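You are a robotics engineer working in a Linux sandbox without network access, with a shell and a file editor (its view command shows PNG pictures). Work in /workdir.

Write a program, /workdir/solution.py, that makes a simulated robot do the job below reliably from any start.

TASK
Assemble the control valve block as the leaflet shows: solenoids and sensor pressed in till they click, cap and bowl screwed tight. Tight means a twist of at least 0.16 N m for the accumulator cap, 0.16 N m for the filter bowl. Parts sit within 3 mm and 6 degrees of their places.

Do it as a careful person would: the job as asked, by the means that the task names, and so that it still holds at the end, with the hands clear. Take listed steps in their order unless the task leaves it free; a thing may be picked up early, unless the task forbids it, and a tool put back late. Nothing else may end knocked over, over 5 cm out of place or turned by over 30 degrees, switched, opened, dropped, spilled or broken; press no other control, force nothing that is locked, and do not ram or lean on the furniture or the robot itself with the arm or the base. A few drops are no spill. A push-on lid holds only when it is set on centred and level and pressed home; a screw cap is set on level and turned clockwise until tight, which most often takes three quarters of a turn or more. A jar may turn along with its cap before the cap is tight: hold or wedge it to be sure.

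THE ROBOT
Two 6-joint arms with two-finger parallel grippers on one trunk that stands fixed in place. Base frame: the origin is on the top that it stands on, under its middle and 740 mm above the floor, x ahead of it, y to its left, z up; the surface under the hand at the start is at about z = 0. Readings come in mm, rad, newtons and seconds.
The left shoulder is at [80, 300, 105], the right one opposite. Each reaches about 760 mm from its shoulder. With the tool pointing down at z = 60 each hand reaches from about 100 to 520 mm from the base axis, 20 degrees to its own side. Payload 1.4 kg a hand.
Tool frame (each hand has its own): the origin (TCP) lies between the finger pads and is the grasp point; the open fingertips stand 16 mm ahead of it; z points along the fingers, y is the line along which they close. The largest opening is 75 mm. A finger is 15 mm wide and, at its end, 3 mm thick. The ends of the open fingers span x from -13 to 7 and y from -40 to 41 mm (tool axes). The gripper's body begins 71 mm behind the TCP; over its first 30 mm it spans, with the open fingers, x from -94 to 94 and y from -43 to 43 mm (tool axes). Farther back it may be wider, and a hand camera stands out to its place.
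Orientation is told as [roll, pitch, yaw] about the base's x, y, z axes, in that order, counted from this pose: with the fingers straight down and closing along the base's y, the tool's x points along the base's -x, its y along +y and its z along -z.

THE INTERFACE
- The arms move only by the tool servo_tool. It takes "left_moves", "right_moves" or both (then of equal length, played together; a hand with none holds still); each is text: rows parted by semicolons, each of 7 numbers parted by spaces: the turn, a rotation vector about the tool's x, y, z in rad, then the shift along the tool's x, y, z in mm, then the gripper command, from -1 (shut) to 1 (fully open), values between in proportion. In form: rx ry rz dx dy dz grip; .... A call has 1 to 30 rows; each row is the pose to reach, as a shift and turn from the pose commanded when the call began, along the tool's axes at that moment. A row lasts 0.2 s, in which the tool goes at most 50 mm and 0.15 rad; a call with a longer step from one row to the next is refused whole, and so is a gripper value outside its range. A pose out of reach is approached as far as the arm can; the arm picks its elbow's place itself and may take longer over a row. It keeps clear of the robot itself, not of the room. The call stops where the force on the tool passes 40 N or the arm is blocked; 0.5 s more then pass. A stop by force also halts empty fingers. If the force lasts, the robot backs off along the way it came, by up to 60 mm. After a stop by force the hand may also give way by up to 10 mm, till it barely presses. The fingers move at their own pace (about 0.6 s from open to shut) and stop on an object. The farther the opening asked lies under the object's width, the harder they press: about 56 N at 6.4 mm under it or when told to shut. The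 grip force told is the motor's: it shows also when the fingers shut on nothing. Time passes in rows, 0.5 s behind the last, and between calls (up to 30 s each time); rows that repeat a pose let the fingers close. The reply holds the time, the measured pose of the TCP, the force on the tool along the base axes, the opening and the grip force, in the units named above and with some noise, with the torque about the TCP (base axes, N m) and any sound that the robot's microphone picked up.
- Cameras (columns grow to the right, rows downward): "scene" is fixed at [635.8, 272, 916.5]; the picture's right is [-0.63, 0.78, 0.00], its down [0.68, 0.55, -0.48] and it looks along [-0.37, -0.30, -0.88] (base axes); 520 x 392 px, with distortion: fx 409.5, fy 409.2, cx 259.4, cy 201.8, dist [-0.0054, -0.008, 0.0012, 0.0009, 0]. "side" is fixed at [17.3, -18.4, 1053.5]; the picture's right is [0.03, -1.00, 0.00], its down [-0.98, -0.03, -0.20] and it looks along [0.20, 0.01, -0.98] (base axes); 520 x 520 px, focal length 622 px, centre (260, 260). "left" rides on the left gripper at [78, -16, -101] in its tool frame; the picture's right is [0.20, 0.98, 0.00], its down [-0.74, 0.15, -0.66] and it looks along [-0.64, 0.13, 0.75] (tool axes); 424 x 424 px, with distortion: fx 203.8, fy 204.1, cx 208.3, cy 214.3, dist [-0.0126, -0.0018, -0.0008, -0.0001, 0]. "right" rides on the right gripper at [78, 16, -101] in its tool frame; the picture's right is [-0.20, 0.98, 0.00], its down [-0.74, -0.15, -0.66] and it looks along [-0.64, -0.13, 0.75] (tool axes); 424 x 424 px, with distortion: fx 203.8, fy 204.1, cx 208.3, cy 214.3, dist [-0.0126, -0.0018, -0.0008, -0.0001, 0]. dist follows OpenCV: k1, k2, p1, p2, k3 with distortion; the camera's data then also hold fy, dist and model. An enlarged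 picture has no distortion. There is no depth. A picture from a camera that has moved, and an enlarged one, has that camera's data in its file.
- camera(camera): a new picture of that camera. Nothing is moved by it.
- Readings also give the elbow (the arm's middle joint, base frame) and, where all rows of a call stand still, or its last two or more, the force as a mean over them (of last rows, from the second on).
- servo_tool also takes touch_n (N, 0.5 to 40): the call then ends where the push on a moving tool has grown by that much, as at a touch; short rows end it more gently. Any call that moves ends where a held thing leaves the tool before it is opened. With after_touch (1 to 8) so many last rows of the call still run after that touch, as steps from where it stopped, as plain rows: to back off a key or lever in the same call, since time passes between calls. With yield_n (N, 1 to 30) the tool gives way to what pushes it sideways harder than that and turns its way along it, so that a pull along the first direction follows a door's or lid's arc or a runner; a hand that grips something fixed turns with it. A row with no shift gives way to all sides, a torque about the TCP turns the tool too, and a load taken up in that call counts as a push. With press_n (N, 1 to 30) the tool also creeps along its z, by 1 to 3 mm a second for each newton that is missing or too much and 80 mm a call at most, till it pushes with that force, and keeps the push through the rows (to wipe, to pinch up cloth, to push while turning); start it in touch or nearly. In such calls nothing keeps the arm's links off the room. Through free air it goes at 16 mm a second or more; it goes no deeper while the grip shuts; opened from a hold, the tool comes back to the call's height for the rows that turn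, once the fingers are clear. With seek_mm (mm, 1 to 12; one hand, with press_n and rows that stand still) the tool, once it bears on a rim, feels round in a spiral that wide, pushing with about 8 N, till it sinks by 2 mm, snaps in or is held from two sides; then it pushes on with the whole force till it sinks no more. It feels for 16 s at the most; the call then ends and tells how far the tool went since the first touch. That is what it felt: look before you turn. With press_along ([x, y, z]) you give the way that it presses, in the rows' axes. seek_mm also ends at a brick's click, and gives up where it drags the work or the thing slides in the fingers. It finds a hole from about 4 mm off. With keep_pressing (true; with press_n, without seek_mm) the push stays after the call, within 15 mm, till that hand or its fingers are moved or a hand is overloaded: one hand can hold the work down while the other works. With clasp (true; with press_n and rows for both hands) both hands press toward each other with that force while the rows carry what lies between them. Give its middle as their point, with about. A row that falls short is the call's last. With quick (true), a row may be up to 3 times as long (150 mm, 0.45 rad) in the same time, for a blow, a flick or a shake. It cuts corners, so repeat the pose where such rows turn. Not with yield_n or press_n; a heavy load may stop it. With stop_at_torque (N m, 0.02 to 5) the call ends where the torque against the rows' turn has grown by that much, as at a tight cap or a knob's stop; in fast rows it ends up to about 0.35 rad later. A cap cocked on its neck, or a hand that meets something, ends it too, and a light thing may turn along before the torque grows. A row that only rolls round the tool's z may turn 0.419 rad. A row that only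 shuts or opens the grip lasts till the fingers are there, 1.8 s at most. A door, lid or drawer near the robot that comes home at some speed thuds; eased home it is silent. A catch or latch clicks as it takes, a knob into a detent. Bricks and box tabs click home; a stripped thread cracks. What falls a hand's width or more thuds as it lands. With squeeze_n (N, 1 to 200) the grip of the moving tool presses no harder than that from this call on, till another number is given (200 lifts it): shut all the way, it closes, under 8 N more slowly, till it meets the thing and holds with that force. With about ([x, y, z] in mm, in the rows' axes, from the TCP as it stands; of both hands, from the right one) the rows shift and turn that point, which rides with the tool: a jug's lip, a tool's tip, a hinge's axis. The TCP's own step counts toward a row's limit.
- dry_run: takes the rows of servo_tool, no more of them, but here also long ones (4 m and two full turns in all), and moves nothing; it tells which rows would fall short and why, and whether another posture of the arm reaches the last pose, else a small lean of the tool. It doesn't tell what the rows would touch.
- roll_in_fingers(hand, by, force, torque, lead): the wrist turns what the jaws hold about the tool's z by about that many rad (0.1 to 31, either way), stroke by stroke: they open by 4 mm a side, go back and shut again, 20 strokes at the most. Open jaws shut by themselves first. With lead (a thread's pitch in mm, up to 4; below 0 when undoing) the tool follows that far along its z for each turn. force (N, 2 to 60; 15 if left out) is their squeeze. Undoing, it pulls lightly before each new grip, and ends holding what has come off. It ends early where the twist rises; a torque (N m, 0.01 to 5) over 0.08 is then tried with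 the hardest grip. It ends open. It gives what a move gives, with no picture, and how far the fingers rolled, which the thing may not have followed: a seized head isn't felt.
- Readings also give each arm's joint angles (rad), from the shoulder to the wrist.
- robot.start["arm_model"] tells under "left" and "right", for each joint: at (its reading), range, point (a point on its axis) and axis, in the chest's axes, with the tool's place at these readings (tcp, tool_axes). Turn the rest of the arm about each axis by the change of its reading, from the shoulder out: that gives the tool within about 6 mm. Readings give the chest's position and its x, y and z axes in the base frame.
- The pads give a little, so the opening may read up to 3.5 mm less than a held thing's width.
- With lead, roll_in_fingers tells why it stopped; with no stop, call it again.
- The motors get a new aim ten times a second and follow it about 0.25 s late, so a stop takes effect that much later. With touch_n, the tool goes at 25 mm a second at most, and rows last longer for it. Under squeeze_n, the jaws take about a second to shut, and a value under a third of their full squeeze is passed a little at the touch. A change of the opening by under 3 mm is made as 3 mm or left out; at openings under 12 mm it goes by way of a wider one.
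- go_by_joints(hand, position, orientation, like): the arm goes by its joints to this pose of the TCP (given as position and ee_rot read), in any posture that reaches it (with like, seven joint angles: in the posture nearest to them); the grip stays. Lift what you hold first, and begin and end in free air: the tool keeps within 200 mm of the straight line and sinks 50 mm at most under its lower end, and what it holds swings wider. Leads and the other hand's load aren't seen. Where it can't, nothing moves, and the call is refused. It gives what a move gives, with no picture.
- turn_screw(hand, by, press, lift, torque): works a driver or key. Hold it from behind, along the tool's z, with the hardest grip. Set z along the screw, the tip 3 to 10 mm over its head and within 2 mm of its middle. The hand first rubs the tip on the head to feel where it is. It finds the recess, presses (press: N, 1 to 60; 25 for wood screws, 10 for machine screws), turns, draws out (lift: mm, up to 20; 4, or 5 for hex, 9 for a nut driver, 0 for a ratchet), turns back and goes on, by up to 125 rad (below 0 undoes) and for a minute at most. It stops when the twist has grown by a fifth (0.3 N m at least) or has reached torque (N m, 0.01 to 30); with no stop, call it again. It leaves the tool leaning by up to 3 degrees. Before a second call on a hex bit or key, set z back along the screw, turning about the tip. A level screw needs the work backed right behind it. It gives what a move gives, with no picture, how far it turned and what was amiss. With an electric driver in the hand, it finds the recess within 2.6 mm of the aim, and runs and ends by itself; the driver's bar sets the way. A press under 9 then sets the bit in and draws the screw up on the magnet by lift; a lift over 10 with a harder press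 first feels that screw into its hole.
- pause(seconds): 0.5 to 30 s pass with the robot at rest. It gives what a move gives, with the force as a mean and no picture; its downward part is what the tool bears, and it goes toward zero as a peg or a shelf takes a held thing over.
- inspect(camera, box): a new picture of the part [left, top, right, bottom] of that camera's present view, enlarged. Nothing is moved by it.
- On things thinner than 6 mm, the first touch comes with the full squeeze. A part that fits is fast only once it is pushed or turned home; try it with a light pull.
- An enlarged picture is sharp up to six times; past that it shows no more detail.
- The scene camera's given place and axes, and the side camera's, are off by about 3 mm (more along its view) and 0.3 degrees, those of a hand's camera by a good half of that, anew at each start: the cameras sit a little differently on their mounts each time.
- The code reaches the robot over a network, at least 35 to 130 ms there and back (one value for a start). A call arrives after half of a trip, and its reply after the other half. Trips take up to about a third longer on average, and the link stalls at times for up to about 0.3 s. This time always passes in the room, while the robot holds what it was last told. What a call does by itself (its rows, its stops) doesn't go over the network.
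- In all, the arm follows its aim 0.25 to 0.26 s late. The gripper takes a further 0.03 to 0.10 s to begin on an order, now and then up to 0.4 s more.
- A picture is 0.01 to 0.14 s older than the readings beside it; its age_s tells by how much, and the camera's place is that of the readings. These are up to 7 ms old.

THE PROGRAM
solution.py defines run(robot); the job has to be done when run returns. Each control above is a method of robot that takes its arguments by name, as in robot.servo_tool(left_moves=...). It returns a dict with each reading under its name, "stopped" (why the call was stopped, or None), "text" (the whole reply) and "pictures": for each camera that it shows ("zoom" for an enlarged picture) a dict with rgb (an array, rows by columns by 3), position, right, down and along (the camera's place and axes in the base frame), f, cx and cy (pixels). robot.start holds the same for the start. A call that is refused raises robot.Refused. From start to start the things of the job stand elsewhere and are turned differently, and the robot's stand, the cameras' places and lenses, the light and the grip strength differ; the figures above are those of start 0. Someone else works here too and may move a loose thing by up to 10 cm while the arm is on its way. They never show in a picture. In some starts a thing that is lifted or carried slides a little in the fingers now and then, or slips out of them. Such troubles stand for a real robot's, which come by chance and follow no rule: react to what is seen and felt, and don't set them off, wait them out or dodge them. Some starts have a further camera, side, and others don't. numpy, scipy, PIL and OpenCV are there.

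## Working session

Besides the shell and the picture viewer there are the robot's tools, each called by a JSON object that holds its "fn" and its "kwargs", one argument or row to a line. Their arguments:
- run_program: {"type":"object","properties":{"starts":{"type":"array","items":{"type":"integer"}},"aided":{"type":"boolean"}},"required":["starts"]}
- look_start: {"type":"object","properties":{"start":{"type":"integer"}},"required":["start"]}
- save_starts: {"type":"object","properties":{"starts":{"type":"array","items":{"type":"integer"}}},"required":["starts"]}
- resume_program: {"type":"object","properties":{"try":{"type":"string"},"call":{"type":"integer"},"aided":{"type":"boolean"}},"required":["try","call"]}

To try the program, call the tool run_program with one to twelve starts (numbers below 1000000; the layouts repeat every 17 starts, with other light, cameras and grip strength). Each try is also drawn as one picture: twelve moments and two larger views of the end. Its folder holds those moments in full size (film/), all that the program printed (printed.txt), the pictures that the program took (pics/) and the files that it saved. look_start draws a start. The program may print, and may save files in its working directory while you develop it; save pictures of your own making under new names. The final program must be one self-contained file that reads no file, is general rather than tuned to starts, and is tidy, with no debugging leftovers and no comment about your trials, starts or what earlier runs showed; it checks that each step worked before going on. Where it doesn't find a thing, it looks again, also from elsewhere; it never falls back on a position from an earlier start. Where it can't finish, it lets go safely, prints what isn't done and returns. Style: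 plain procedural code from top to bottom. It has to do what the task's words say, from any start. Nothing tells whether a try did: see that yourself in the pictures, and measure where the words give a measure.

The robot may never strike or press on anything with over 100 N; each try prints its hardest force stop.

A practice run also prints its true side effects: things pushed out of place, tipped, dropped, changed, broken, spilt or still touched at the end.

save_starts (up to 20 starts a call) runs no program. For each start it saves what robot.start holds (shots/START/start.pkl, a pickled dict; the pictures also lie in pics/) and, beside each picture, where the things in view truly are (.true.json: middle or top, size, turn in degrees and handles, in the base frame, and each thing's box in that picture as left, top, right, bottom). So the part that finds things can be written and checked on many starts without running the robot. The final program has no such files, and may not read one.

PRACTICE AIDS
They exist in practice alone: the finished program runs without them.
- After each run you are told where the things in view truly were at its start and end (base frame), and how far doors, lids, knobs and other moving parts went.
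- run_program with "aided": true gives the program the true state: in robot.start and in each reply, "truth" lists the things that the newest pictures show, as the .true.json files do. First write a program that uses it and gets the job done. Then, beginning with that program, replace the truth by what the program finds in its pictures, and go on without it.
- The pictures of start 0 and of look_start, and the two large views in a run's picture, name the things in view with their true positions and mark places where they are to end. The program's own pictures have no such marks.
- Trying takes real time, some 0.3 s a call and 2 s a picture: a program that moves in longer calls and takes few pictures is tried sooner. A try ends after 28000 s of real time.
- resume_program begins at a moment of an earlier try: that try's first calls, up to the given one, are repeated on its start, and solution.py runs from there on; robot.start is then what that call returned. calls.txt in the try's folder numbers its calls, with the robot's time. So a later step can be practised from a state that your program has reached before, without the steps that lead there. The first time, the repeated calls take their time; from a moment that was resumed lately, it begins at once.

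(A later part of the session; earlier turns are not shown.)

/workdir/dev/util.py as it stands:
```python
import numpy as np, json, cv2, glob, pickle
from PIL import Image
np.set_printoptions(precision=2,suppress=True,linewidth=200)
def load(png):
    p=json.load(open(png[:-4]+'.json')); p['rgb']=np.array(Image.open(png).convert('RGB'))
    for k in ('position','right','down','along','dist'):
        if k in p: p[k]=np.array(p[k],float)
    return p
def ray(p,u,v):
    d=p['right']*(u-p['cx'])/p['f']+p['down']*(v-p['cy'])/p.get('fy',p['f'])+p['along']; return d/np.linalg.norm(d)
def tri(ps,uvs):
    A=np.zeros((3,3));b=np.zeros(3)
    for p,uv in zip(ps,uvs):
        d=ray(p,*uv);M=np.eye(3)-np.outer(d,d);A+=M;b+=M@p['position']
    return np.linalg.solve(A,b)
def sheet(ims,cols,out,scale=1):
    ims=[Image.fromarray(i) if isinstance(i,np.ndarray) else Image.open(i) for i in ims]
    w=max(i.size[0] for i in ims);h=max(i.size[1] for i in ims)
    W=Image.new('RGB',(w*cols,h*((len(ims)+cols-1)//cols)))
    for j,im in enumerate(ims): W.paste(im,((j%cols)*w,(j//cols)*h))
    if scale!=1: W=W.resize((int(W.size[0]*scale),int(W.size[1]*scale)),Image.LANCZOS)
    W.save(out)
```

```bash
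cd /workdir; cat src/f_work.py
```

```text
# ---------------------------------------------------------------- taking a part

def check_hold(hand, view):
    """Measure how the part lies in the fingers; it may have slid or swung."""
    arm, here = S.arms[hand], hand_pose(hand)
    outline, T = part_outline(arm.held.kind), here @ arm.hold
    spread = spread_of(1.5, 0.02)
    starts = [raised(T, -slid) for slid in (0, 3, 6, 9, -3)]
    fit = best_fit(view, view.free, outline, starts, spread)
    if fit.share < 0.7:
        starts = [turned_about(shifted(each, aside * here[:3, 0]), carry(here, TIP / 2), angle * here[:3, 1])
                  for each in starts for aside in (0, 3, -3) for angle in (0, 0.1, -0.1, 0.2, -0.2, 0.3, -0.3)]
        other = best_fit(view, view.free, outline, starts, spread)
        fit = other if other.share > fit.share + 0.08 else fit
    note('hold', 'change', difference(fit.pose, T)[:3] @ here[:3, :3], difference(fit.pose, T)[3:] @ here[:3, :3] * 57, 'share %.2f' % fit.share, fit.matched, 'w', arm.width)
    if fit.share > 0.5:
        arm.hold = inverse(here) @ fit.pose


def take(part, grasp):
    """Take a part with this grasp, corrected by what the camera shows on the way down, and lift it."""
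    hand, kind, planned = grasp.hand, part.kind, part.pose
    arm, above = S.arms[hand], top_of(part) - carry(grasp.pose, TIP)[2]

    def in_view(T):
        return share_in_view(hand, hand_pose(hand), part_hull(kind, T), part) > 0.7

    def goal():
        T = turned_about(grasp.pose, planned[:3, 3], swing(planned[:3, 2], part.pose[:3, 2]))
        return shifted(T, part.pose[:3, 3] - planned[:3, 3])

    go_to(hand, over(part, grasp), grasp.opening)
    if in_view(part.pose):
        place_at(part, examine(hand, part, 6))
    if part.pose is None:
        raise Trouble('the %s is not where it was' % kind)
    if reach_margin(hand, goal()) < -0.03 or hand_gap(hand, goal(), arm.width, posts(skip=part)) < -1:
        raise Trouble('the %s needs another grasp' % kind)
    settle(hand, raised(goal(), above + 8), (grasp.opening - grasp.width) / 9)
    move(hand, raised(goal(), 3))
    T = examine(hand, part, 3) if in_view(part.pose) else None
    part.pose = part.pose if T is None or T[:3, 2] @ planned[:3, 2] < 0.9 else T
    settle(hand, raised(goal(), 1), 0.8)
    set_grip(hand, 0)
    note('width', arm.width)
    if not min(grasp.width, WIDTH[kind]) - 4.5 < arm.width < grasp.width + 1.5:
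        set_grip(hand, grasp.opening)
        raise Trouble('the fingers missed the %s' % kind)
    arm.held, arm.hold, part.pose = part, inverse(hand_pose(hand)) @ part.pose, None
    rise(hand, 40)
    if in_view(hand_pose(hand) @ arm.hold):
        check_hold(hand, close_up(hand, kind, hand_pose(hand) @ arm.hold))


def lower(hand, start, depth):
    """Lower the tool from a pose by so much, or till it is held up. Gives how far it has come."""
    aim, aside = max(0.0, start[2, 3] - hand_pose(hand)[2, 3]), np.zeros(3)
    while True:
        way = hand_pose(hand)[:3, 3] - start[:3, 3]
        note('   lower', way, 'lag %.1f' % (aim + way[2]), S.arms[hand].force)
        if -way[2] > depth - 1 or aim + way[2] > 6:
            return -way[2]
        aim += np.clip(depth + way[2], 2, 4)
        aside = np.clip(aside - 0.3 * way * [1, 1, 0], -1.5, 1.5)
        move(hand, shifted(start, aside - aim * UP), 3)


def let_go(hand, T, opening=8.0):
    """Ease off, open the fingers and draw them up off the part, which is then at T."""
    arm = S.arms[hand]
    move(hand, hand_pose(hand))
    part, arm.held = arm.held, None
    place_at(part, T)
    set_grip(hand, max(arm.width, WIDTH[part.kind]) + opening)
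    rise(hand, top_of(part) + 18 - carry(hand_pose(hand), TIP)[2])


def set_down(hand, quarters=0, *first):
    """Set the held part on the table, so many quarter turns from upright if that can be done."""
    arm, part = S.arms[hand], S.arms[hand].held

    def choose(first):
        arm.held = None
        found = next(chain(*[landings(hand, part, arm.hold, turns, 2.5, first) for turns in (quarters, 0, 1, 2)]), None)
        arm.held = part
        if found is None:
            raise Trouble('there is no place for the %s' % part.kind)
        return found

    way, landing = choose(first)
    S.tried_spots.append(way[0])
    travel(hand, raised(landing, 30))
    check_hold(hand, close_up(hand, part.kind, hand_pose(hand) @ arm.hold))
    same, landing = choose([way])
    if same[0] is not way[0]:
        travel(hand, raised(landing, 30))
    settle(hand, raised(landing, 12), 1.5)
    lower(hand, raised(landing, 12), 22)
    note('set down', (hand_pose(hand) @ arm.hold)[:3, 3], (hand_pose(hand) @ arm.hold)[:3, 2])
    let_go(hand, at_rest(part.kind, hand_pose(hand) @ arm.hold), WIDE)


# ---------------------------------------------------------------- putting it in

def seat_of(kind, place):
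    """A part's place on the block, with heights over the block's face.

    Those of its foot: at the first rim, safely inside, when let go, and home. sunk is how much of it is hidden then.
    """
    first, inside, free, home, sunk = {
        'piston': (10, 5, -5, -12, 23), 'cap': (22, 9, 2, 0, 0), 'cartridge': (10, 5, 1, 0, 11),
        'bowl': (45, 9, 2, 0, 0), 'sensor': (0, -3, -7, -12, 12), 'solenoid': (16, -1.5, -4, -6, 6),
    }.get(kind, (0, -22, -33, -40, 38))
    return SimpleNamespace(kind=kind, place=np.array([*place, 0.0]), first=first, inside=inside, free=free, home=home,
                           sunk=sunk, part=None)


def seated(seat, level):
    return block_pose() @ pose(seat.place + level * UP)


def posts_round(seat):
    """What stands in the way round a seat."""
    cylinders = posts(skip=seat.part)
    return cylinders[np.linalg.norm(cylinders[:, :2] - seated(seat, 0)[:2, 3], axis=1) > 3]


def pose_for(hand, block, foot):
    """The tool pose, yawed as it is now, that stands the held part upright with its foot at a point of the block."""
    here = hand_pose(hand)
    T = here @ S.arms[hand].hold
    here = turned_about(here, T[:3, 3], swing(T[:3, 2], block[:3, 2]))
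    return shifted(here, carry(block, foot) - T[:3, 3])


def regard(hand, seat):
    """Look at the held part and its seat together. Gives the block's pose as seen from here."""
    arm = S.arms[hand]
    kind, T = arm.held.kind, hand_pose(hand) @ arm.hold
    whole = snap(hand)
    mouth = carry(block_pose(), seat.place + seat.first * UP)
    close = snap(hand, (carry(T, 0.8 * HEIGHT[kind] * UP) + mouth) / 2, HEIGHT[kind] + 45)
    block = sight_block(whole, [close], [SimpleNamespace(kind=kind, pose=T)])
    check_hold(hand, close)
    note('regard', None if block is None else difference(block, block_pose()) * [1, 1, 1, 57, 57, 57])
    return block_pose() if block is None else block


def feel_round(hand):
    """Circle the tool a little while what it holds bears on a rim."""
    aim, angles = S.arms[hand].aim, np.arange(1, 27) * np.pi / 4
    spiral = [shifted(aim, min(1.5 + a / 6, 4) * about_z(a)[:, 0]) for a in angles]
    send(hand, spiral + [aim, aim], pushing=True)


def insert(hand, seat):
    """Bring the held part into its seat. Gives the height of its foot."""
    arm = S.arms[hand]
    part, arm.held = arm.held, None
    T = best_place(hand, part, seat, carry(inverse(arm.hold), TIP)[2], lean_for(arm.hold))[1]
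    arm.held = part
    if T is None:
        raise Trouble('the %s cannot be put in as it is held' % part.kind)
    travel(hand, raised(T, seat.first - seat.home + 20))
    block, top = regard(hand, seat), seat.first + 4
    for aside in [np.zeros(3)] * 2 + list(circle((0, 0, 0), 1.5, 4)[0]):
        settle(hand, pose_for(hand, block, seat.place + (top + 1) * UP), 1.0)
        block = regard(hand, seat)
        start = pose_for(hand, block, seat.place + aside + top * UP)
        settle(hand, start)
        level = top - lower(hand, start, top - seat.free)
        if level >= seat.inside:
            note('level %.1f' % level, 'FEEL')
            feel_round(hand)
            level = top - lower(hand, start, top - seat.free)
        note('level %.1f' % level, 'STALL' if level >= seat.inside else '')
        if level < seat.inside:
            return level
        move(hand, start)
    raise Trouble('the %s does not go in' % part.kind)


def seated_level(hand, seat):
    """How high the foot of a part stands in its seat; None if it is not seen upright there."""
    whole, close = snap(hand), close_up(hand, seat.kind, seated(seat, seat.home + 4))
    block = sight_block(whole, [close])
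    block = block_pose() if block is None else block
    starts = [block @ pose(seat.place + z * UP) for z in np.arange(seat.home, max(seat.inside, seat.home + 11), 2.5)]
    fit = best_fit(close, clear_mask(close, seat.part), part_outline(seat.kind, seat.sunk), starts,
                   spread_of([1, 1, 2], [0.02, 0.02, 1e-4]))
    T = inverse(block) @ fit.pose
    note('seat', seat.kind, T[:3, 3] - seat.place - seat.home * UP, T[:2, 2] * 57, 'share %.2f' % fit.share, fit.matched)
    if fit.share < 0.62 or tilt_of(T) > 0.08 or np.hypot(*(T[:3, 3] - seat.place)[:2]) > 2.5:
        return None
    seat.part.pose, seat.part.fitted = seated(seat, T[2, 3]), True
    return T[2, 3]


def checked_level(hand, seat):
    level = seated_level(hand, seat)
    if level is None:
        raise Trouble('the %s does not sit in its place' % seat.kind)
    return level


def look_again(seat):
    """After a trouble: the level of the part if it is in its seat after all, or else None."""
    part, points = seat.part, part_hull(seat.kind, seated(seat, seat.home))
    if np.linalg.norm((part.last - points.mean(0))[:2]) > (130 if part.pose is None else 40):
        return None
    look = best_look(points[points[:, 2] > BLOCK_TOP + NECK_TOP], part)
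    if look is None:
        raise Trouble('the place of the %s cannot be seen' % seat.kind)
    go_to(*look)
    level = seated_level(look[0], seat)
    if level is None:
        part.pose, part.fitted = None, False
    return level


def press_top(seat, level, force):
    """Press on a part in its seat with the shut fingers. Gives the hand."""
    tip = carry(seated(seat, level), HEIGHT[seat.kind] * UP)
    ways = [(*best_yaw(hand, tip, lean, 0, (-8, 20), posts_round(seat)), hand) for hand in HANDS for lean in (0.1, 0.3)]
    _, T, hand = max(ways, key=lambda way: way[0] - np.linalg.norm(tip - arm_base(way[2])) / 50)
    if T is None:
        raise Trouble('there is no room to press the %s' % seat.kind)
    go_to(hand, raised(T, 20))
    sighted(hand)
    T = shifted(T, carry(seated(seat, level), HEIGHT[seat.kind] * UP) - tip)
    settle(hand, raised(T, 6), 0.8)
    lower(hand, raised(T, 6), 6 + level - seat.home)
    push_down(hand, force)
    rise(hand, 35)
    return hand


# ---------------------------------------------------------------- screwing

PITCH = 1.5
TIGHT = 0.45        # N m; well over what is asked, since the joints' friction shows in the reading


def plan_strokes(seat, tip):
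    """The hand, its lean and the yaws from which and to which it can turn a part about the upright."""
    cylinders, best = posts_round(seat), (0, None)
    for lean in (0.0, 0.15, 0.3):
        for hand in sorted(HANDS, key=lambda h: np.linalg.norm(tip - arm_base(h))):
            first = None
            for yaw in np.arange(1.6, -1.61, -0.1):
                good = merit_of(hand, stance(hand, tip, yaw, lean), WIDTH[seat.kind] + 12, (0, 8), cylinders) > 6
                first = None if not good else yaw if first is None else first
                if good and first - yaw > best[0] + 0.3 * (best[1] is not None and best[1][:2] != (hand, lean)):
                    best = (first - yaw, (hand, lean, first, yaw))
    if best[0] < 0.6:
        raise Trouble('there is no room to turn the %s' % seat.kind)
    return best[1]


def stroke(hand, tip, lean, first, last):
    """Turn what the fingers hold clockwise, bearing lightly on it. Gives the twist at the end."""
    arm, yaw = S.arms[hand], first
    while yaw > last and arm.torque[2] < TIGHT:
        yaw -= 0.3 if arm.torque[2] < 0.11 else 0.04
        yaw = max(yaw, last)
        T = stance(hand, tip - (2.5 + PITCH * (first - yaw) / (2 * np.pi)) * UP, yaw, lean)
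        reply = follow(hand, [T], 10)
        note('   turn %.2f' % yaw, difference(T, hand_pose(hand))[[0, 1, 2, 5]] * [1, 1, 1, 1000], arm.torque[2], arm.force, arm.width)
        if reply['stopped']:
            raise Trouble('the turn was stopped')
    twist = arm.torque[2]
    move(hand, hand_pose(hand))
    return twist


def screw_tight(seat, level):
    """Screw a cap or bowl down, stroke by stroke, till it is both tight and home."""
    height, width = GRASPS[seat.kind][0] + 1, WIDTH[seat.kind]
    hand, lean, first, last = plan_strokes(seat, carry(seated(seat, 0), height * UP))
    note('screw', hand, lean, first, last)
    top = stance(hand, carry(seated(seat, level), HEIGHT[seat.kind] * UP), first, lean)
    go_to(hand, within_reach(hand, raised(top, 18)), width + 12)
    settle(hand, within_reach(hand, raised(top, 6)), 1.5)
    for _ in range(int(36 / (first - last)) + 1):
        tip = carry(seated(seat, level), height * UP)
        follow(hand, arc(hand, hand_pose(hand), stance(hand, tip, first, lean)), 14)
        settle(hand, stance(hand, tip, first, lean), 1.0)
        set_grip(hand, 0)
        twist = stroke(hand, tip, lean, first, last) if abs(S.arms[hand].width - width) < 4 else 0.0
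        set_grip(hand, width + 12)
        level = checked_level(hand, seat)
        if twist >= TIGHT and level < seat.home + 3:
            rise(hand, HEIGHT[seat.kind] - height + 18)
            return
    raise Trouble('the %s does not get tight' % seat.kind)


# ---------------------------------------------------------------- the job

STEPS = [('piston', ACCUMULATOR), ('cap', ACCUMULATOR), ('cartridge', FILTER), ('bowl', FILTER),
         ('sensor', SENSOR_PORT), *BORES.items(), *[('solenoid', place) for place in BORES.values()]]
SCREWED, PRESSED = ('cap', 'bowl'), ('sensor', 'solenoid')
LIGHT, FIRM, HARD = 10.0, 23.0, 31.0        # N


def loose_parts():
    return [part for part in S.parts if not part.fitted]


def fetch(seat):
    """Get a part for this seat into a hand that can put it in, by way of the table if need be. Gives the hand."""
    part = min([part for part in loose_parts() if part.kind == seat.kind],
               key=lambda part: (part.pose is not None, np.linalg.norm(part.last - seated(seat, 0)[:3, 3])))
    seat.part = part
    for _ in range(4):
        locate(part)
        plan = plan_fetch(part, seat)
        if plan is None:
            for other in loose_parts():
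                if other is not part and np.linalg.norm(other.last - part.last) < 110:
                    locate(other)
            raise Trouble('the %s cannot be reached' % seat.kind)
        grasp, *landing = plan
        note('=====', seat.kind, grasp.hand, joint_angles(grasp.hand, grasp.pose), grasp.opening - grasp.width, 'lean %.2f' % lean_for(inverse(grasp.pose) @ part.pose), landing)
        take(part, grasp)
        if not landing:
            return grasp.hand
        set_down(grasp.hand, *landing)
    raise Trouble('the %s does not stay upright' % seat.kind)


def is_home(seat, level):
    return level <= seat.home + 2.5 and (S.clicked or seat.kind not in PRESSED)


def fit_part(seat):
    """Do what is still missing at a seat, and check it."""
    level = None if seat.part is None else look_again(seat)
    if level is None:
        hand = fetch(seat)
        S.clicked = False
        level = insert(hand, seat)
        if seat.kind in PRESSED:
            push_down(hand, FIRM)
        let_go(hand, seated(seat, level if seat.kind in SCREWED else seat.home))
        level = checked_level(hand, seat)
    if seat.kind in SCREWED:
        screw_tight(seat, level)
    elif not is_home(seat, level):
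        hand = press_top(seat, level, HARD if seat.kind in PRESSED else LIGHT)
        if not is_home(seat, checked_level(hand, seat)):
            raise Trouble('the %s does not go home' % seat.kind)


def get_clear():
    """After a step has failed: ease off, draw the hand up, and set down what it holds."""
    hand = S.working
    arm = S.arms[hand]
    ease_off(hand)
    if arm.held is None and arm.grip < arm.width - 5:
        set_grip(hand, min(arm.width + 12, 75))
    lowest = carry(hand_pose(hand), TIP)[2] - (0 if arm.held is None else 45)
    rise(hand, np.clip(125 - lowest, 5, 90))
    if arm.held is not None:
        set_down(hand)


def put_down_here():
    """The last resort for what the hand still holds: lower it till it rests on something, and let go."""
    hand = S.working
    arm, here = S.arms[hand], hand_pose(hand)
    if arm.held is not None:
        lower(hand, here, part_hull(arm.held.kind, here @ arm.hold)[:, 2].min() + 5)
        let_go(hand, hand_pose(hand) @ arm.hold, WIDE)


def worked(action, *arguments):
    checkpoint()
    try:
        action(*arguments)
        return True
    except Exception as trouble:
        print('Trouble:', trouble)
        note('TROUBLE', trouble, '' if isinstance(trouble, Trouble) else _tb.format_exc())
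        return False


def attempt(action, *arguments, tries):
    """Try an action so many times, getting clear after each trouble. Gives whether it worked."""
    for _ in range(tries):
        if worked(action, *arguments):
            return True
        if not any(worked(remedy) for remedy in [get_clear] * 3 + [put_down_here] * 2):
            break
    return False


def run(robot):
    begin(robot)
    seats = [seat_of(kind, place) for kind, place in STEPS]
    if attempt(survey, tries=2):
        note('block', S.estimate[:3], len(S.holders))
        while seats and attempt(fit_part, seats[0], tries=8):
            seats.pop(0)
    attempt(park, S.working, tries=2)
    print('Not done: ' + ', '.join(seat.kind for seat in seats) if seats else 'All parts are fitted.')
```

```bash
cd /workdir; cat dev/t40.py; cat dev/shim.py; sed -n 300,326p runs/039_start91/notes.txt | cut -c1-420; cat runs/039_start91/printed.txt | head -30
```

```text
"""t40 run state kind : why can a part not be planned"""
from replay import *
np.set_printoptions(precision=2,suppress=True,linewidth=200)
ns=build(); g=globals(); g.update({k:v for k,v in ns.items() if not k.startswith('__')})
def load(run,n):
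    vars(S).clear(); vars(S).update(pickle.load(open('/workdir/runs/%s/state_%s.pkl'%(run,n),'rb'))); S.shunned=[]
if __name__=='__main__':
    load(sys.argv[1],sys.argv[2]); kind=sys.argv[3]
    part=[p for p in S.parts if p.kind==kind][0]; seat=[seat_of(k,p) for k,p in STEPS if k==kind][0]; seat.part=part
    print(middle_of(kind,part.pose),part.pose[:3,2],'holders',len(S.holders), 'near',S.holders[np.linalg.norm(S.holders-middle_of(kind,part.pose),axis=1)<45].round().tolist())
    for op in (WIDE,NARROW):
        t=time.time(); P=grasps_for(part,op); print(op,len(P),'grasps',time.time()-t)
        for G in P[:6]:
            hold=inverse(G.pose)@part.pose
            print('  ',G.hand,G.pose[:3,2],'ends',by_ends(hold),'h %.0f'%carry(inverse(hold),TIP)[2],'lean %.2f'%lean_for(hold),'gap %.1f'%hand_gap(G.hand,G.pose,G.opening,posts(skip=part)),[len(list(islice(landings(G.hand,part,hold,q),50))) for q in (0,1)])
        for q in (0,1):
            t=time.time(); r=plan_shift(part,seat,P,q); print('  shift',q,r and r[0].hand,time.time()-t)

# ---------------- dev recorder (not part of the final program) ----------------
import pickle as _pk, time as _tm, traceback as _tb
_LOG = open('notes.txt', 'w')
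np.set_printoptions(precision=2, suppress=True, linewidth=250)
def note(*a): print(S.robot.n, *a, file=_LOG, flush=True)
def checkpoint():
    d = {k: v for k, v in vars(S).items() if k != 'robot'}
    _pk.dump(d, open('state_%d.pkl' % S.robot.n, 'wb'))
class _Rec:
    def __init__(s, robot):
        s._r = robot; s.start = robot.start; s.Refused = robot.Refused; s.log = []; s.n = 0
        s._add('start', {}, robot.start, 0)
    def _add(s, name, kw, r, dt):
        d = {k: v for k, v in r.items() if k != 'pictures'}
        d['cams'] = {c: {k: v for k, v in p.items() if k != 'rgb'} for c, p in dict(r.get('pictures') or {}).items()} if name in ('start', 'camera', 'inspect') else {}
        s.log.append((s.n, name, kw, d, dt))
    def __getattr__(s, name):
        f = getattr(s._r, name)
        def g(**kw):
            t = _tm.time(); s.n += 1
            r = f(**kw)
            s._add(name, kw, r, _tm.time() - t)
            return r
        return g
_run = run
def run(robot):
    rec = _Rec(robot)
    try:
        _run(rec)
    except Exception:
        print(_tb.format_exc())
    finally:
        _pk.dump(rec.log, open('log.pkl', 'wb'))
438    turn -0.50 [-1.7  -0.3  -2.58 -2.04] 0.05 [-0.6 -1.7  0.4] 44.2
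439    turn -0.80 [-2.17 -0.37 -2.69 -3.35] 0.08 [1.8 0.5 2.1] 44.2
440    turn -1.10 [-1.58 -0.52 -2.7  -5.15] 0.11 [3.2 1.1 3.1] 44.2
441    turn -1.14 [-1.58 -0.51 -2.75 -7.98] 0.11 [3.1 0.6 3. ] 44.2
442    turn -1.18 [ -1.56  -0.49  -2.71 -16.94] 0.19 [2.3 1.2 2.7] 44.2
443    turn -1.22 [ -1.69  -0.32  -2.64 -10.82] 0.16 [3.  2.6 3.9] 44.2
444    turn -1.26 [ -1.7   -0.18  -2.73 -12.75] 0.21 [4.1 3.1 4.2] 44.2
445    turn -1.30 [ -1.69  -0.15  -2.68 -17.63] 0.25 [3.  2.9 4.2] 44.2
446    turn -1.34 [ -1.48  -0.44  -2.64 -14.37] 0.24 [5.  3.4 4.6] 44.2
447    turn -1.38 [ -1.47  -0.3   -2.57 -19.24] 0.28 [3.4 1.7 4.3] 44.2
448    turn -1.42 [ -1.44  -0.37  -2.67 -31.3 ] 0.28 [0.6 0.5 2.3] 44.2
449    turn -1.46 [ -1.96   0.    -2.42 -30.16] 0.39 [-0.2  1.   1.3] 44.2
450    turn -1.50 [ -1.75   0.04  -2.43 -26.99] 0.3 [-1.4 -0.2  0.8] 44.2
451    turn -1.54 [ -1.62  -0.04  -2.4  -31.87] 0.27 [0.5 0.3 1.2] 44.2
452    turn -1.58 [ -1.76   0.05  -2.58 -68.93] 0.78 [4.4 2.7 3.6] 44.2
456 seat bowl [-0.24  0.35  0.97] [-0.1   0.19] share 0.95 175
460 shift sensor merit 0.39 [ 1.5 -1.5  0. ]
461 measure sensor moved [0.57 0.82 0.22] at [ 129.07 -250.02   22.22] [0. 0. 1.] share 0.97 least 0.95 211 reversed 0.26
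464    dry 18 9 right hand would fall short: row 18, 19, 20, 25, 26 (row 18: the arm would meet the robot's body; short by 9.0 mm and 0.035 rad; another posture of the arm reaches the last pose)
465    dry 19 9 right hand would fall short: row 18, 19, 20, 21, 22, 23, 24, 25, 26, 27, 28 (row 18: the arm would meet the robot's body; short by 10.0 mm and 0.017 rad; no clear posture reaches the last pose from he
466    dry 18 9 right hand would fall short: row 18, 19, 20, 21, 22, 23, 24, 25, 26, 27 (row 18: the arm would meet the robot's body; short by 10.0 mm and 0.035 rad; no clear posture reaches the last pose from here; 
467    dry 18 9 right hand would fall short: row 18, 19, 20, 21, 22, 23, 24, 25, 26, 27 (row 18: the arm would meet the robot's body; short by 10.0 mm and 0.035 rad; no clear posture reaches the last pose from here; 
468    dry 18 9 right hand would fall short: row 19, 20, 25, 26 (row 19: the arm would meet the robot's body; short by 4.0 mm and 0.0 rad; another posture of the arm reaches the last pose)
468 TROUBLE the sensor cannot be reached 
473 shift sensor merit 0.39 [0. 0. 0.]
474 measure sensor moved [0.27 0.03 0.05] at [ 129.33 -250.     22.27] [0. 0. 1.] share 0.97 least 0.95 211 reversed 0.28
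474 TROUBLE the sensor cannot be reached 
Trouble: the sensor cannot be reached
Trouble: the sensor cannot be reached
Trouble: the sensor cannot be reached
Trouble: the sensor cannot be reached
Trouble: the sensor cannot be reached
Trouble: the sensor cannot be reached
Trouble: the sensor cannot be reached
Trouble: the sensor cannot be reached
Not done: sensor, green, red, blue, yellow, solenoid, solenoid, solenoid, solenoid
```

View /workdir/runs/039_start91/film.png

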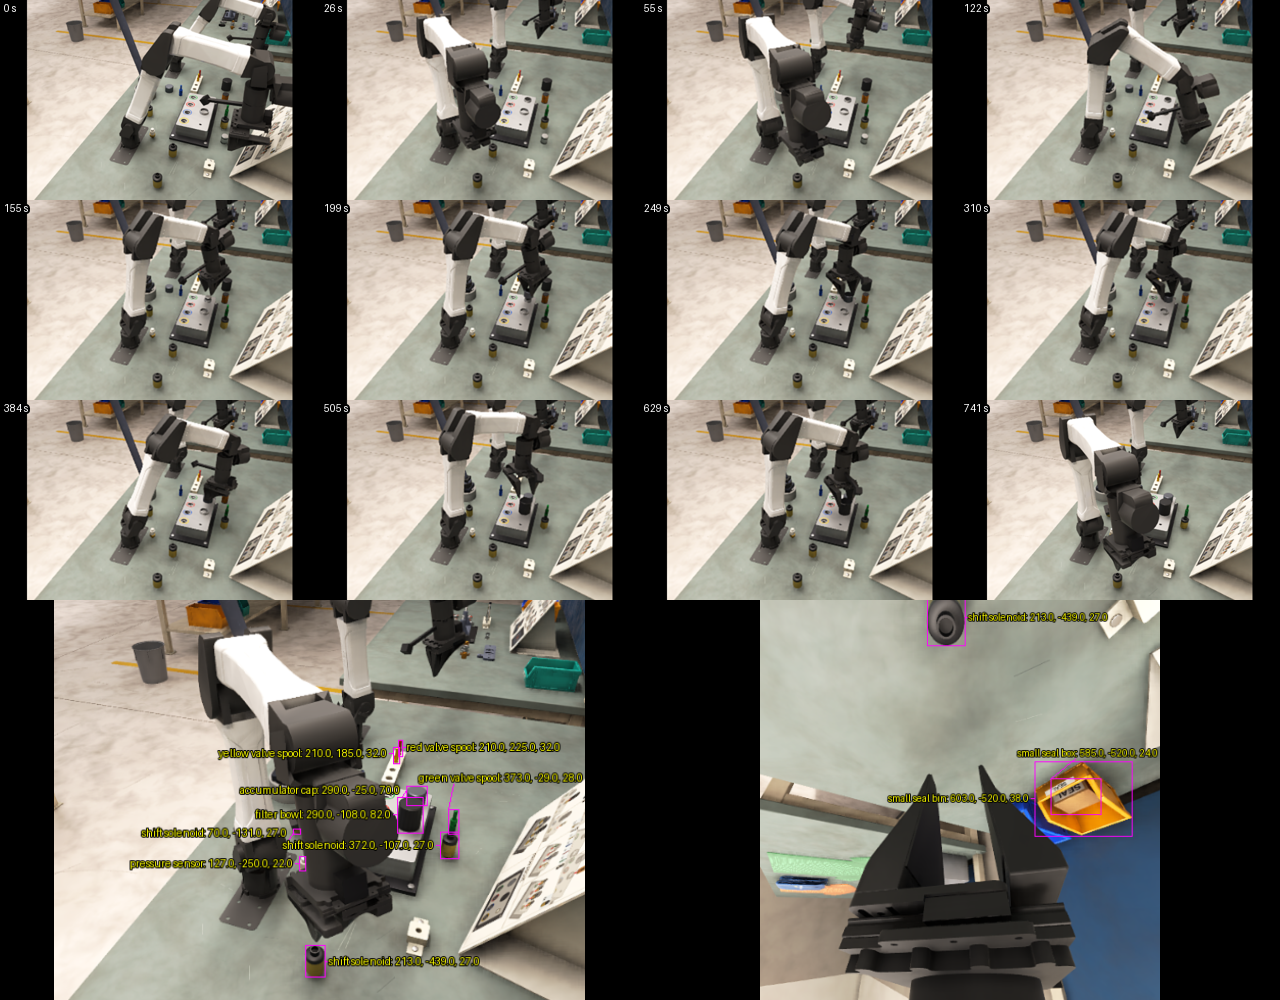

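```bash
cd /workdir; for d in runs/*; do n=${d##*start}; case $n in ''|*[!0-9]*) continue;; esac; if [ $((n % 17)) = 6 ] && [ -f $d/notes.txt ]; then echo "== $d"; grep -n "dry\|TROUBLE\|===== sensor\|measure sensor" $d/notes.txt | cut -c1-260 | head -14; fi; done
```

```text
== runs/019_start23
22:64 TROUBLE the piston is not where it was
336:474 measure sensor moved [-1.29  0.34  0.28] at [ 128.71 -250.85   22.28] [0. 0. 1.] share 0.87 213
337:474 ===== sensor right [ 0.24 -0.49  2.56  1.16  1.52  0.52] []
338:475 TROUBLE there is no clear way for the right hand
340:481 measure sensor moved [-1.34  0.42 -0.01] at [ 130.38 -250.43   22.27] [0. 0. 1.] share 0.89 217
341:481 ===== sensor right [ 0.24 -0.48  2.56  1.15  1.52  0.53] []
342:482 TROUBLE there is no clear way for the right hand
344:488 measure sensor moved [-0.36  0.14 -0.16] at [ 130.01 -250.28   22.11] [0. 0. 1.] share 0.87 213
345:488 ===== sensor right [ 0.25 -0.48  2.56  1.15  1.52  0.53] []
346:489 TROUBLE there is no clear way for the right hand
348:495 measure sensor moved [ 0.16 -0.1   0.2 ] at [ 130.18 -250.38   22.31] [0. 0. 1.] share 0.87 213
349:495 ===== sensor right [ 0.25 -0.48  2.56  1.15  1.52  0.53] []
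350:496 TROUBLE there is no clear way for the right hand
352:502 measure sensor moved [1.08 0.25 0.18] at [ 129.76 -250.13   22.49] [0.   0.01 1.  ] share 0.88 216
== runs/020_start40
317:455 measure sensor moved [-0.44  0.85  0.08] at [ 129.56 -250.08   22.08] [0. 0. 1.] share 0.97 210
318:455 ===== sensor right [ 0.19 -0.36  2.53  1.16  1.48  0.46] []
321:459 measure sensor moved [0.16 0.9  0.12] at [ 129.72 -250.69   22.2 ] [0. 0. 1.] share 0.89 180
323:461 TROUBLE the right hand is held up
326:467 measure sensor moved [-0.24  0.42  0.17] at [ 129.48 -250.26   22.37] [0. 0. 1.] share 0.98 212
327:467 ===== sensor right [ 0.25 -0.48  2.56  1.16  1.52  0.53] []
329:471 measure sensor moved [0.23 0.76 0.02] at [ 129.71 -251.     22.39] [0. 0. 1.] share 0.91 179
331:473 TROUBLE the right hand is held up
333:479 measure sensor moved [ 0.03  0.78 -0.18] at [ 129.73 -250.22   22.21] [0. 0. 1.] share 0.96 208
334:479 ===== sensor right [ 0.19 -0.36  2.53  1.16  1.48  0.46] []
337:483 measure sensor moved [-0.49  0.84  0.45] at [ 129.24 -250.88   22.65] [0. 0. 1.] share 0.89 180
341:485 TROUBLE the right hand is held up
343:491 measure sensor moved [-1.02 -0.79 -0.5 ] at [ 129.73 -250.17   22.15] [0.   0.01 1.  ] share 0.97 210
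344:491 ===== sensor right [ 0.19 -0.36  2.53  1.16  1.49  0.46] []
== runs/023_start57
311:455 measure sensor moved [-1.03  0.23  0.38] at [ 130.47 -250.06   22.38] [0. 0. 1.] share 0.94 205
312:457    dry 18 8 right hand would fall short: row 18, 19, 20, 21, 22, 23, 24, 25, 26 (row 18: the arm would meet the robot's body; short by 16.0 mm and 0.052 rad; no clear posture reaches the last pose from here; it d
313:458    dry 18 8 right hand would fall short: row 18, 19, 20, 21, 22, 23, 24, 25, 26 (row 18: the arm would meet the robot's body; short by 16.0 mm and 0.052 rad; no clear posture reaches the last pose from here; it d
314:458 TROUBLE the sensor cannot be reached
316:464 measure sensor moved [0.11 0.25 0.19] at [ 130.59 -249.81   22.57] [0. 0. 1.] share 0.93 204
317:464 TROUBLE the sensor cannot be reached
319:469 measure sensor moved [-0.97 -0.03 -0.16] at [ 131.12 -249.84   22.4 ] [0. 0. 1.] share 0.94 206
320:469 TROUBLE the sensor cannot be reached
322:474 measure sensor moved [0.44 0.08 0.38] at [ 131.57 -249.75   22.78] [0.   0.01 1.  ] share 0.92 202
323:474 TROUBLE the sensor cannot be reached
325:479 measure sensor moved [-0.48 -0.42  0.05] at [ 131.08 -250.17   22.84] [0.   0.01 1.  ] share 0.93 204
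326:479 TROUBLE the sensor cannot be reached
328:484 measure sensor moved [ 0.57 -0.28 -0.84] at [ 131.66 -248.96   22.  ] [0.   0.01 1.  ] share 0.93 204
329:486    dry 18 8 right hand would fall short: row 18, 19 (row 18: the arm would meet the robot's body; short by 9.0 mm and 0.035 rad; another posture of the arm reaches the last pose)
== runs/026_start57
2:4 measure sensor moved [-0.05  0.27  0.39] at [ 131.45 -250.01   22.39] [0. 0. 1.] share 0.94 205
3:7    dry 18 9 right hand would fall short: row 18, 19 (row 18: the arm would meet the robot's body; short by 5.0 mm and 0.017 rad; another posture of the arm reaches the last pose)
4:8    dry 18 9 right hand would fall short: row 18, 19, 20, 21, 22, 23, 24, 25, 26, 27 (row 18: the arm would meet the robot's body; short by 5.0 mm and 0.017 rad; no clear posture reaches the last pose from here; i
5:9    dry 18 9 right hand would fall short: row 18, 19, 20, 21, 22, 23, 24, 25, 26, 27 (row 18: the arm would meet the robot's body; short by 4.0 mm and 0.017 rad; no clear posture reaches the last pose from here; i
6:10    dry 18 9 right hand would fall short: row 18, 19, 20, 21, 22, 23, 24, 25, 26, 27 (row 18: the arm would meet the robot's body; short by 7.0 mm and 0.035 rad; no clear posture reaches the last pose from here; i
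7:11 ===== sensor right [ 1.16  0.05  2.4   1.22  1.75 -0.3 ] [0, (array([ 355.  , -464.57,    0.  ]), np.float64(-1.5000000000000002))]
9:14 measure sensor moved [ 1.16  0.86 -0.53] at [ 132.62 -249.15   21.86] [-0. -0.  1.] share 0.94 153
13:19 measure sensor moved [-0.5   1.08 -0.11] at [ 132.11 -248.07   21.76] [-0. -0.  1.] share 0.92 171
15:21 TROUBLE the right hand is held up
18:27 measure sensor moved [-0.77 -0.49  0.26] at [ 131.34 -250.07   22.01] [-0.  0.  1.] share 0.94 203
19:29 ===== sensor right [-0.07 -0.19  2.51  1.18  1.38  0.48] [0, (array([ 355.  , -464.54,    0.  ]), np.float64(-1.3500000000000003))]
21:32 measure sensor moved [0.47 0.64 0.44] at [ 130.31 -249.43   22.46] [ 0. -0.  1.] share 0.87 173
25:37 measure sensor moved [0.7  0.28 0.54] at [ 131.01 -249.15   23.  ] [ 0.01 -0.    1.  ] share 0.89 176
39:55 measure sensor moved [ 0.64  1.33 -0.43] at [ 355.27 -465.28   21.57] [0. 0. 1.] share 0.90 185
== runs/028_start57
14:58    dry 18 9 right hand would fall short: row 19, 20, 25, 26 (row 19: the arm would meet the robot's body; short by 22.0 mm and 0.035 rad; another posture of the arm reaches the last pose)
15:59    dry 18 9 right hand would fall short: row 18, 19, 20, 21, 22, 23, 24, 25, 26, 27 (row 18: the arm would meet the robot's body; short by 23.0 mm and 0.035 rad; no clear posture reaches the last pose from here; 
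16:60    dry 18 9 right hand would fall short: row 18, 19, 20, 21, 22, 23, 24, 25, 26, 27 (row 18: the arm would meet the robot's body; short by 10.0 mm and 0.035 rad; no clear posture reaches the last pose from here; 
17:61    dry 18 9 right hand would fall short: row 19, 20, 21, 22, 23, 24, 25, 26, 27 (row 19: the arm would meet the robot's body; short by 25.0 mm and 0.035 rad; no clear posture reaches the last pose from here; it d
18:65    dry 14 9 left hand would fall short: row 15, 16, 17, 18, 19, 20, 21, 22, 23 (row 15: the arm would meet the robot's body; short by 6.0 mm and 0.0 rad; no clear posture reaches the last pose from here; it does 
19:70    dry 11 9 right hand would fall short: row 11, 12, 13, 14, 15, 16, 17, 18, 19, 20 (row 11: the arm would meet the robot's body; short by 15.0 mm and 0.07 rad; no clear posture reaches the last pose from here; i
20:75    dry 11 9 right hand would fall short: row 11, 12, 13, 14, 15, 16, 17, 18, 19, 20 (row 11: the arm would meet the robot's body; short by 22.0 mm and 0.07 rad; no clear posture reaches the last pose from here)
21:76    dry 19 9 right hand would fall short: row 21, 22, 23, 24, 25, 26, 27, 28 (row 21: the arm would meet the robot's body; short by 14.0 mm and 0.0 rad; no clear posture reaches the last pose from here; it does wi
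22:77    dry 17 9 right hand would fall short: row 19, 24 (row 19: the arm would meet the robot's body; short by 10.0 mm and 0.0 rad; another posture of the arm reaches the last pose)
23:80    dry 12 9 right hand would fall short: row 13, 14, 15, 16, 17, 18, 19, 20 (row 13: the arm would meet the robot's body; short by 10.0 mm and 0.0 rad; another posture of the arm reaches the last pose)
24:82    dry 15 9 right hand would fall short: row 17, 18, 22, 23 (row 17: the arm would meet the robot's body; short by 5.0 mm and 0.0 rad; another posture of the arm reaches the last pose)
25:84    dry 18 9 right hand would fall short: row 19, 20, 25, 26 (row 19: the arm would meet the robot's body; short by 10.0 mm and 0.017 rad; another posture of the arm reaches the last pose)
26:87    dry 17 9 left hand would fall short: row 18, 19, 20, 21, 22, 23, 24, 25, 26 (row 18: the arm would meet the other arm; short by 28.0 mm and 0.0 rad; no clear posture reaches the last pose from here)
27:89    dry 18 9 right hand would fall short: row 19, 20, 21, 25, 26 (row 19: the arm would meet the robot's body; short by 22.0 mm and 0.035 rad; another posture of the arm reaches the last pose)
== runs/029_start74
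332:476 measure sensor moved [-0.97  0.29  0.12] at [ 130.53 -248.97   22.12] [0. 0. 1.] share 0.97 211
333:479    dry 18 9 right hand would fall short: row 19 (row 19: the arm would meet the robot's body; short by 3.0 mm and 0.0 rad; another posture of the arm reaches the last pose)
334:480    dry 18 9 right hand would fall short: row 18, 19, 20, 21, 24, 25, 26 (row 18: the arm would meet the robot's body; short by 16.0 mm and 0.017 rad; another posture of the arm reaches the last pose)
335:481    dry 18 9 right hand would fall short: row 18, 19, 20, 21, 22, 23, 24, 25, 26, 27 (row 18: the arm would meet the robot's body; short by 6.0 mm and 0.017 rad; no clear posture reaches the last pose from here; i
336:482    dry 18 9 right hand would fall short: row 19, 20, 21, 22, 23, 24, 25, 26, 27 (row 19: the arm would meet the robot's body; short by 20.0 mm and 0.035 rad; no clear posture reaches the last pose from here; it d
337:483 ===== sensor right [-0.06 -0.19  2.51  1.18  1.38  0.48] [0, (array([ 320.  , -463.85,    0.  ]), np.float64(-1.2000000000000004))]
339:486 measure sensor moved [-0.17 -0.35  0.71] at [ 128.85 -249.32   22.83] [ 0. -0.  1.] share 0.92 183
344:491 measure sensor moved [ 0.53  0.18 -0.11] at [ 129.38 -249.13   22.72] [ 0.01 -0.    1.  ] share 0.95 188
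348:493 TROUBLE the right hand is held up 
351:499 measure sensor moved [-0.02 -0.29 -0.32] at [ 129.37 -249.43   22.4 ] [0. 0. 1.] share 0.97 211
352:501    dry 18 9 right hand would fall short: row 18 (row 18: the arm would meet the robot's body; short by 4.0 mm and 0.017 rad; another posture of the arm reaches the last pose)
353:501 ===== sensor right [ 0.12 -0.12  2.46  1.19  1.42  0.36] [0, (array([ 320.  , -463.84,    0.  ]), np.float64(-1.2000000000000004))]
355:504 measure sensor moved [-0.55 -0.19 -0.  ] at [ 128.82 -249.61   22.4 ] [0. 0. 1.] share 0.92 184
359:509 measure sensor moved [-0.33  0.32  0.14] at [ 129.99 -249.29   22.53] [0. 0. 1.] share 0.94 183
== runs/031_start74
317:458 measure sensor moved [ 0.29  0.66 -0.44] at [ 130.29 -248.92   21.56] [0. 0. 1.] share 0.97 212
319:461    dry 18 9 right hand would fall short: row 18, 19, 20, 21, 24, 25, 26 (row 18: the arm would meet the robot's body; short by 3.0 mm and 0.017 rad; another posture of the arm reaches the last pose)
320:462    dry 18 9 right hand would fall short: row 19, 20, 21, 24, 25, 26 (row 19: the arm would meet the robot's body; short by 19.0 mm and 0.035 rad; another posture of the arm reaches the last pose)
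321:463    dry 18 9 right hand would fall short: row 18, 19, 20, 21, 24, 25, 26 (row 18: the arm would meet the robot's body; short by 17.0 mm and 0.017 rad; another posture of the arm reaches the last pose)
322:464 ===== sensor right [ 0.27 -0.33  2.51  1.15  1.5   0.38] []
324:467 measure sensor moved [0.07 0.98 0.81] at [ 128.85 -249.44   22.37] [0. 0. 1.] share 0.94 189
328:472 measure sensor moved [0.39 0.12 0.54] at [ 129.24 -249.32   22.92] [0. 0. 1.] share 0.91 179
634:842    dry 10 9 right hand would fall short: row 17 (row 17: the arm would meet the robot's body; short by 4.0 mm and 0.0 rad; another posture of the arm reaches the last pose)
== runs/037_start6
29:67 TROUBLE the piston slipped out of the fingers 
144:192    dry 12 9 left hand would fall short: row 20 (row 20: the arm would meet the robot's body; short by 4.0 mm and 0.0 rad; another posture of the arm reaches the last pose)
156:208 TROUBLE the cap slipped out of the fingers 
249:335 measure sensor moved [-0.45  0.37  0.18] at [ 131.05 -249.48   22.18] [0. 0. 1.] share 0.99 least 0.98 215 reversed 0.39
250:338    dry 18 9 right hand would fall short: row 18, 19, 20, 21, 22, 23, 24, 25, 26, 27 (row 18: the arm would meet the robot's body; short by 9.0 mm and 0.017 rad; no clear posture reaches the last pose from here; i
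251:339    dry 18 9 right hand would fall short: row 18, 19, 20, 21, 22, 23, 24, 25, 26, 27 (row 18: the arm would meet the robot's body; short by 10.0 mm and 0.035 rad; no clear posture reaches the last pose from here; 
252:340    dry 19 9 right hand would fall short: row 18, 19, 20, 21, 22, 23, 24, 25, 26, 27, 28 (row 18: the arm would meet the robot's body; short by 10.0 mm and 0.017 rad; no clear posture reaches the last pose from he
253:341 ===== sensor right [ 0.26 -0.33  2.51  1.15  1.5   0.39] 14.0 lean -0.20 []
255:344 measure sensor moved [-0.53 -0.28  0.08] at [ 130.51 -248.27   22.25] [0. 0. 1.] share 0.89 least 0.87 180 reversed 0.33
259:349 measure sensor moved [-0.73  0.13  0.67] at [ 131.29 -248.14   22.93] [0. 0. 1.] share 0.90 least 0.86 176 reversed 0.21
265:356 TROUBLE the sensor slipped out of the fingers 
272:376 measure sensor moved [ 0.4  -0.84  0.01] at [ 209.9  -197.24   78.01] [-0.  0.  1.] share 0.89 least 0.86 179 reversed 0.18
273:378 ===== sensor right [ 0.67 -0.54  2.34  1.01  1.75  0.49] 14.0 lean 0.37 []
275:381 measure sensor moved [ 0.4   1.37 -0.45] at [ 210.3  -197.38   77.55] [-0.  0.  1.] share 0.85 least 0.81 178 reversed 0.25
== runs/039_start91
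317:461 measure sensor moved [0.57 0.82 0.22] at [ 129.07 -250.02   22.22] [0. 0. 1.] share 0.97 least 0.95 211 reversed 0.26
318:464    dry 18 9 right hand would fall short: row 18, 19, 20, 25, 26 (row 18: the arm would meet the robot's body; short by 9.0 mm and 0.035 rad; another posture of the arm reaches the last pose)
319:465    dry 19 9 right hand would fall short: row 18, 19, 20, 21, 22, 23, 24, 25, 26, 27, 28 (row 18: the arm would meet the robot's body; short by 10.0 mm and 0.017 rad; no clear posture reaches the last pose from he
320:466    dry 18 9 right hand would fall short: row 18, 19, 20, 21, 22, 23, 24, 25, 26, 27 (row 18: the arm would meet the robot's body; short by 10.0 mm and 0.035 rad; no clear posture reaches the last pose from here; 
321:467    dry 18 9 right hand would fall short: row 18, 19, 20, 21, 22, 23, 24, 25, 26, 27 (row 18: the arm would meet the robot's body; short by 10.0 mm and 0.035 rad; no clear posture reaches the last pose from here; 
322:468    dry 18 9 right hand would fall short: row 19, 20, 25, 26 (row 19: the arm would meet the robot's body; short by 4.0 mm and 0.0 rad; another posture of the arm reaches the last pose)
323:468 TROUBLE the sensor cannot be reached 
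325:474 measure sensor moved [0.27 0.03 0.05] at [ 129.33 -250.     22.27] [0. 0. 1.] share 0.97 least 0.95 211 reversed 0.28
326:474 TROUBLE the sensor cannot be reached 
328:479 measure sensor moved [-0.07  0.33  0.41] at [ 129.26 -249.67   22.67] [0. 0. 1.] share 0.98 least 0.96 213 reversed 0.25
329:479 TROUBLE the sensor cannot be reached 
331:484 measure sensor moved [ 0.54 -0.09 -0.09] at [ 129.8  -249.76   22.58] [0. 0. 1.] share 0.97 least 0.95 211 reversed 0.27
332:484 TROUBLE the sensor cannot be reached 
334:489 measure sensor moved [ 0.21 -0.24 -0.18] at [ 130.01 -250.     22.4 ] [0. 0. 1.] share 0.96 least 0.94 209 reversed 0.21
```

```bash
cd /workdir/dev; timeout 500 python3 t40.py 039_start91 468 sensor; cat replay.py | head -60
```

```text
[ 129.07 -250.02   22.22] [0. 0. 1.] holders 111 near []
14.0 3 grasps 0.4792356491088867
   right [-0.19  0.05 -0.98] ends False h 23 lean -0.20 gap 9.1 [50, 0]
   right [-0. -0. -1.] ends False h 23 lean 0.00 gap 3.7 [50, 0]
   right [-0.33  0.21 -0.92] ends False h 23 lean -0.40 gap 0.6 [50, 0]
  shift 0 right 0.03961920738220215
  shift 1 None 0.0014650821685791016
7.0 2 grasps 0.4874112606048584
   right [-0.19  0.05 -0.98] ends False h 23 lean -0.20 gap 9.1 [50, 0]
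   right [-0. -0. -1.] ends False h 23 lean 0.00 gap 3.7 [50, 0]
  shift 0 right 0.04015064239501953
  shift 1 None 0.0009636878967285156
import sys, os, time
from util import *
SRC=sorted(glob.glob('/workdir/src/[a-y]_*.py'))
def build(ns=None):
    ns = {} if ns is None else ns
    ns.setdefault('note', lambda *a: None); ns.setdefault('checkpoint', lambda *a: None)
    for f in SRC: exec(compile(open(f).read(), f, 'exec'), ns)
    return ns
def events(run):
    """yields (n,name,kw,reply with pictures)"""
    log=pickle.load(open(run+'/log.pkl','rb'))
    fs=sorted(glob.glob(run+'/pics/*.png'), key=lambda f:(int(os.path.basename(f).split('_')[0]),f))
    first={os.path.basename(f)[4:-4]:f for f in fs if os.path.basename(f).startswith('000')}
    rest=[f for f in fs if not os.path.basename(f).startswith('000')]
    k=0
    for n,name,kw,r,dt in log:
        r=dict(r); r['pictures']={}
        for c,p in r['cams'].items():
            p=dict(p)
            if name=='start': f=first.get(c)
            else: f=rest[k]; k+=1
            if f is None: continue
            p['rgb']=np.array(Image.open(f).convert('RGB')); p['file']=f
            r['pictures'][c]=p
        yield n,name,kw,r
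class Dummy:
    def __init__(s,start): s.start=start
def survey_views(ns,run):
    S=ns['S']; views=[]
    for n,name,kw,r in events(run):
        if name=='start':
            ns['begin'](Dummy(r)); truth=r.get('truth')
            views+=[S.arms[h].view for h in ('left','right')]
            for v,h in zip(views,('left','right')): v.file=r['pictures'][h]['file']
        elif name in('camera','inspect'):
            h=kw['camera']
            if h in S.arms:
                p=list(r['pictures'].values())[0]
                v=ns['make_view'](h,p); v.file=p['file']; v.truth=r.get('truth'); views.append(v)
        elif 'left_position' in r: ns['take_readings'](r)
    return views,truth
def draw(ns,v,pts,col=(255,0,255),im=None,scale=2):
    if im is None: im=cv2.resize(np.clip(v.rgb,0,255).astype(np.uint8),None,fx=scale,fy=scale,interpolation=cv2.INTER_CUBIC)
    for u in (ns['project'](v,pts)+.5)*scale-.5:
        if np.all(np.abs(u)<5000): cv2.circle(im,(int(u[0]*16),int(u[1]*16)),12,col,-1,cv2.LINE_AA,4)
    return im
KIND={'accumulator piston':'piston','accumulator cap':'cap','filter cartridge':'cartridge','filter bowl':'bowl','pressure sensor':'sensor','shift solenoid':'solenoid',
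 'green valve spool':'green','red valve spool':'red','blue valve spool':'blue','yellow valve spool':'yellow'}
def true_parts(ns,truth):
    out=[]
    for t in truth:
        if t['name'] in KIND:
            k=KIND[t['name']]; c=np.array(t['centre'],float)
            out.append((k,np.r_[c[:2],4. if k in('red','yellow') else 0.]))
    return out
def calibrate(ns,views):
    S=ns['S']; res=[ns['search_rings'](v,np.arange(200,380,5.),np.arange(-220,320,5.),np.arange(-.1,.11,.1)) for v in views]
    order=np.argsort([-r[1] for r in res]); S.estimate[:2]=res[order[0]][0][:2,3]
    for i in order: views[i].sighted=ns['sight_block'](views[i]) is not None
    for v in views:
```

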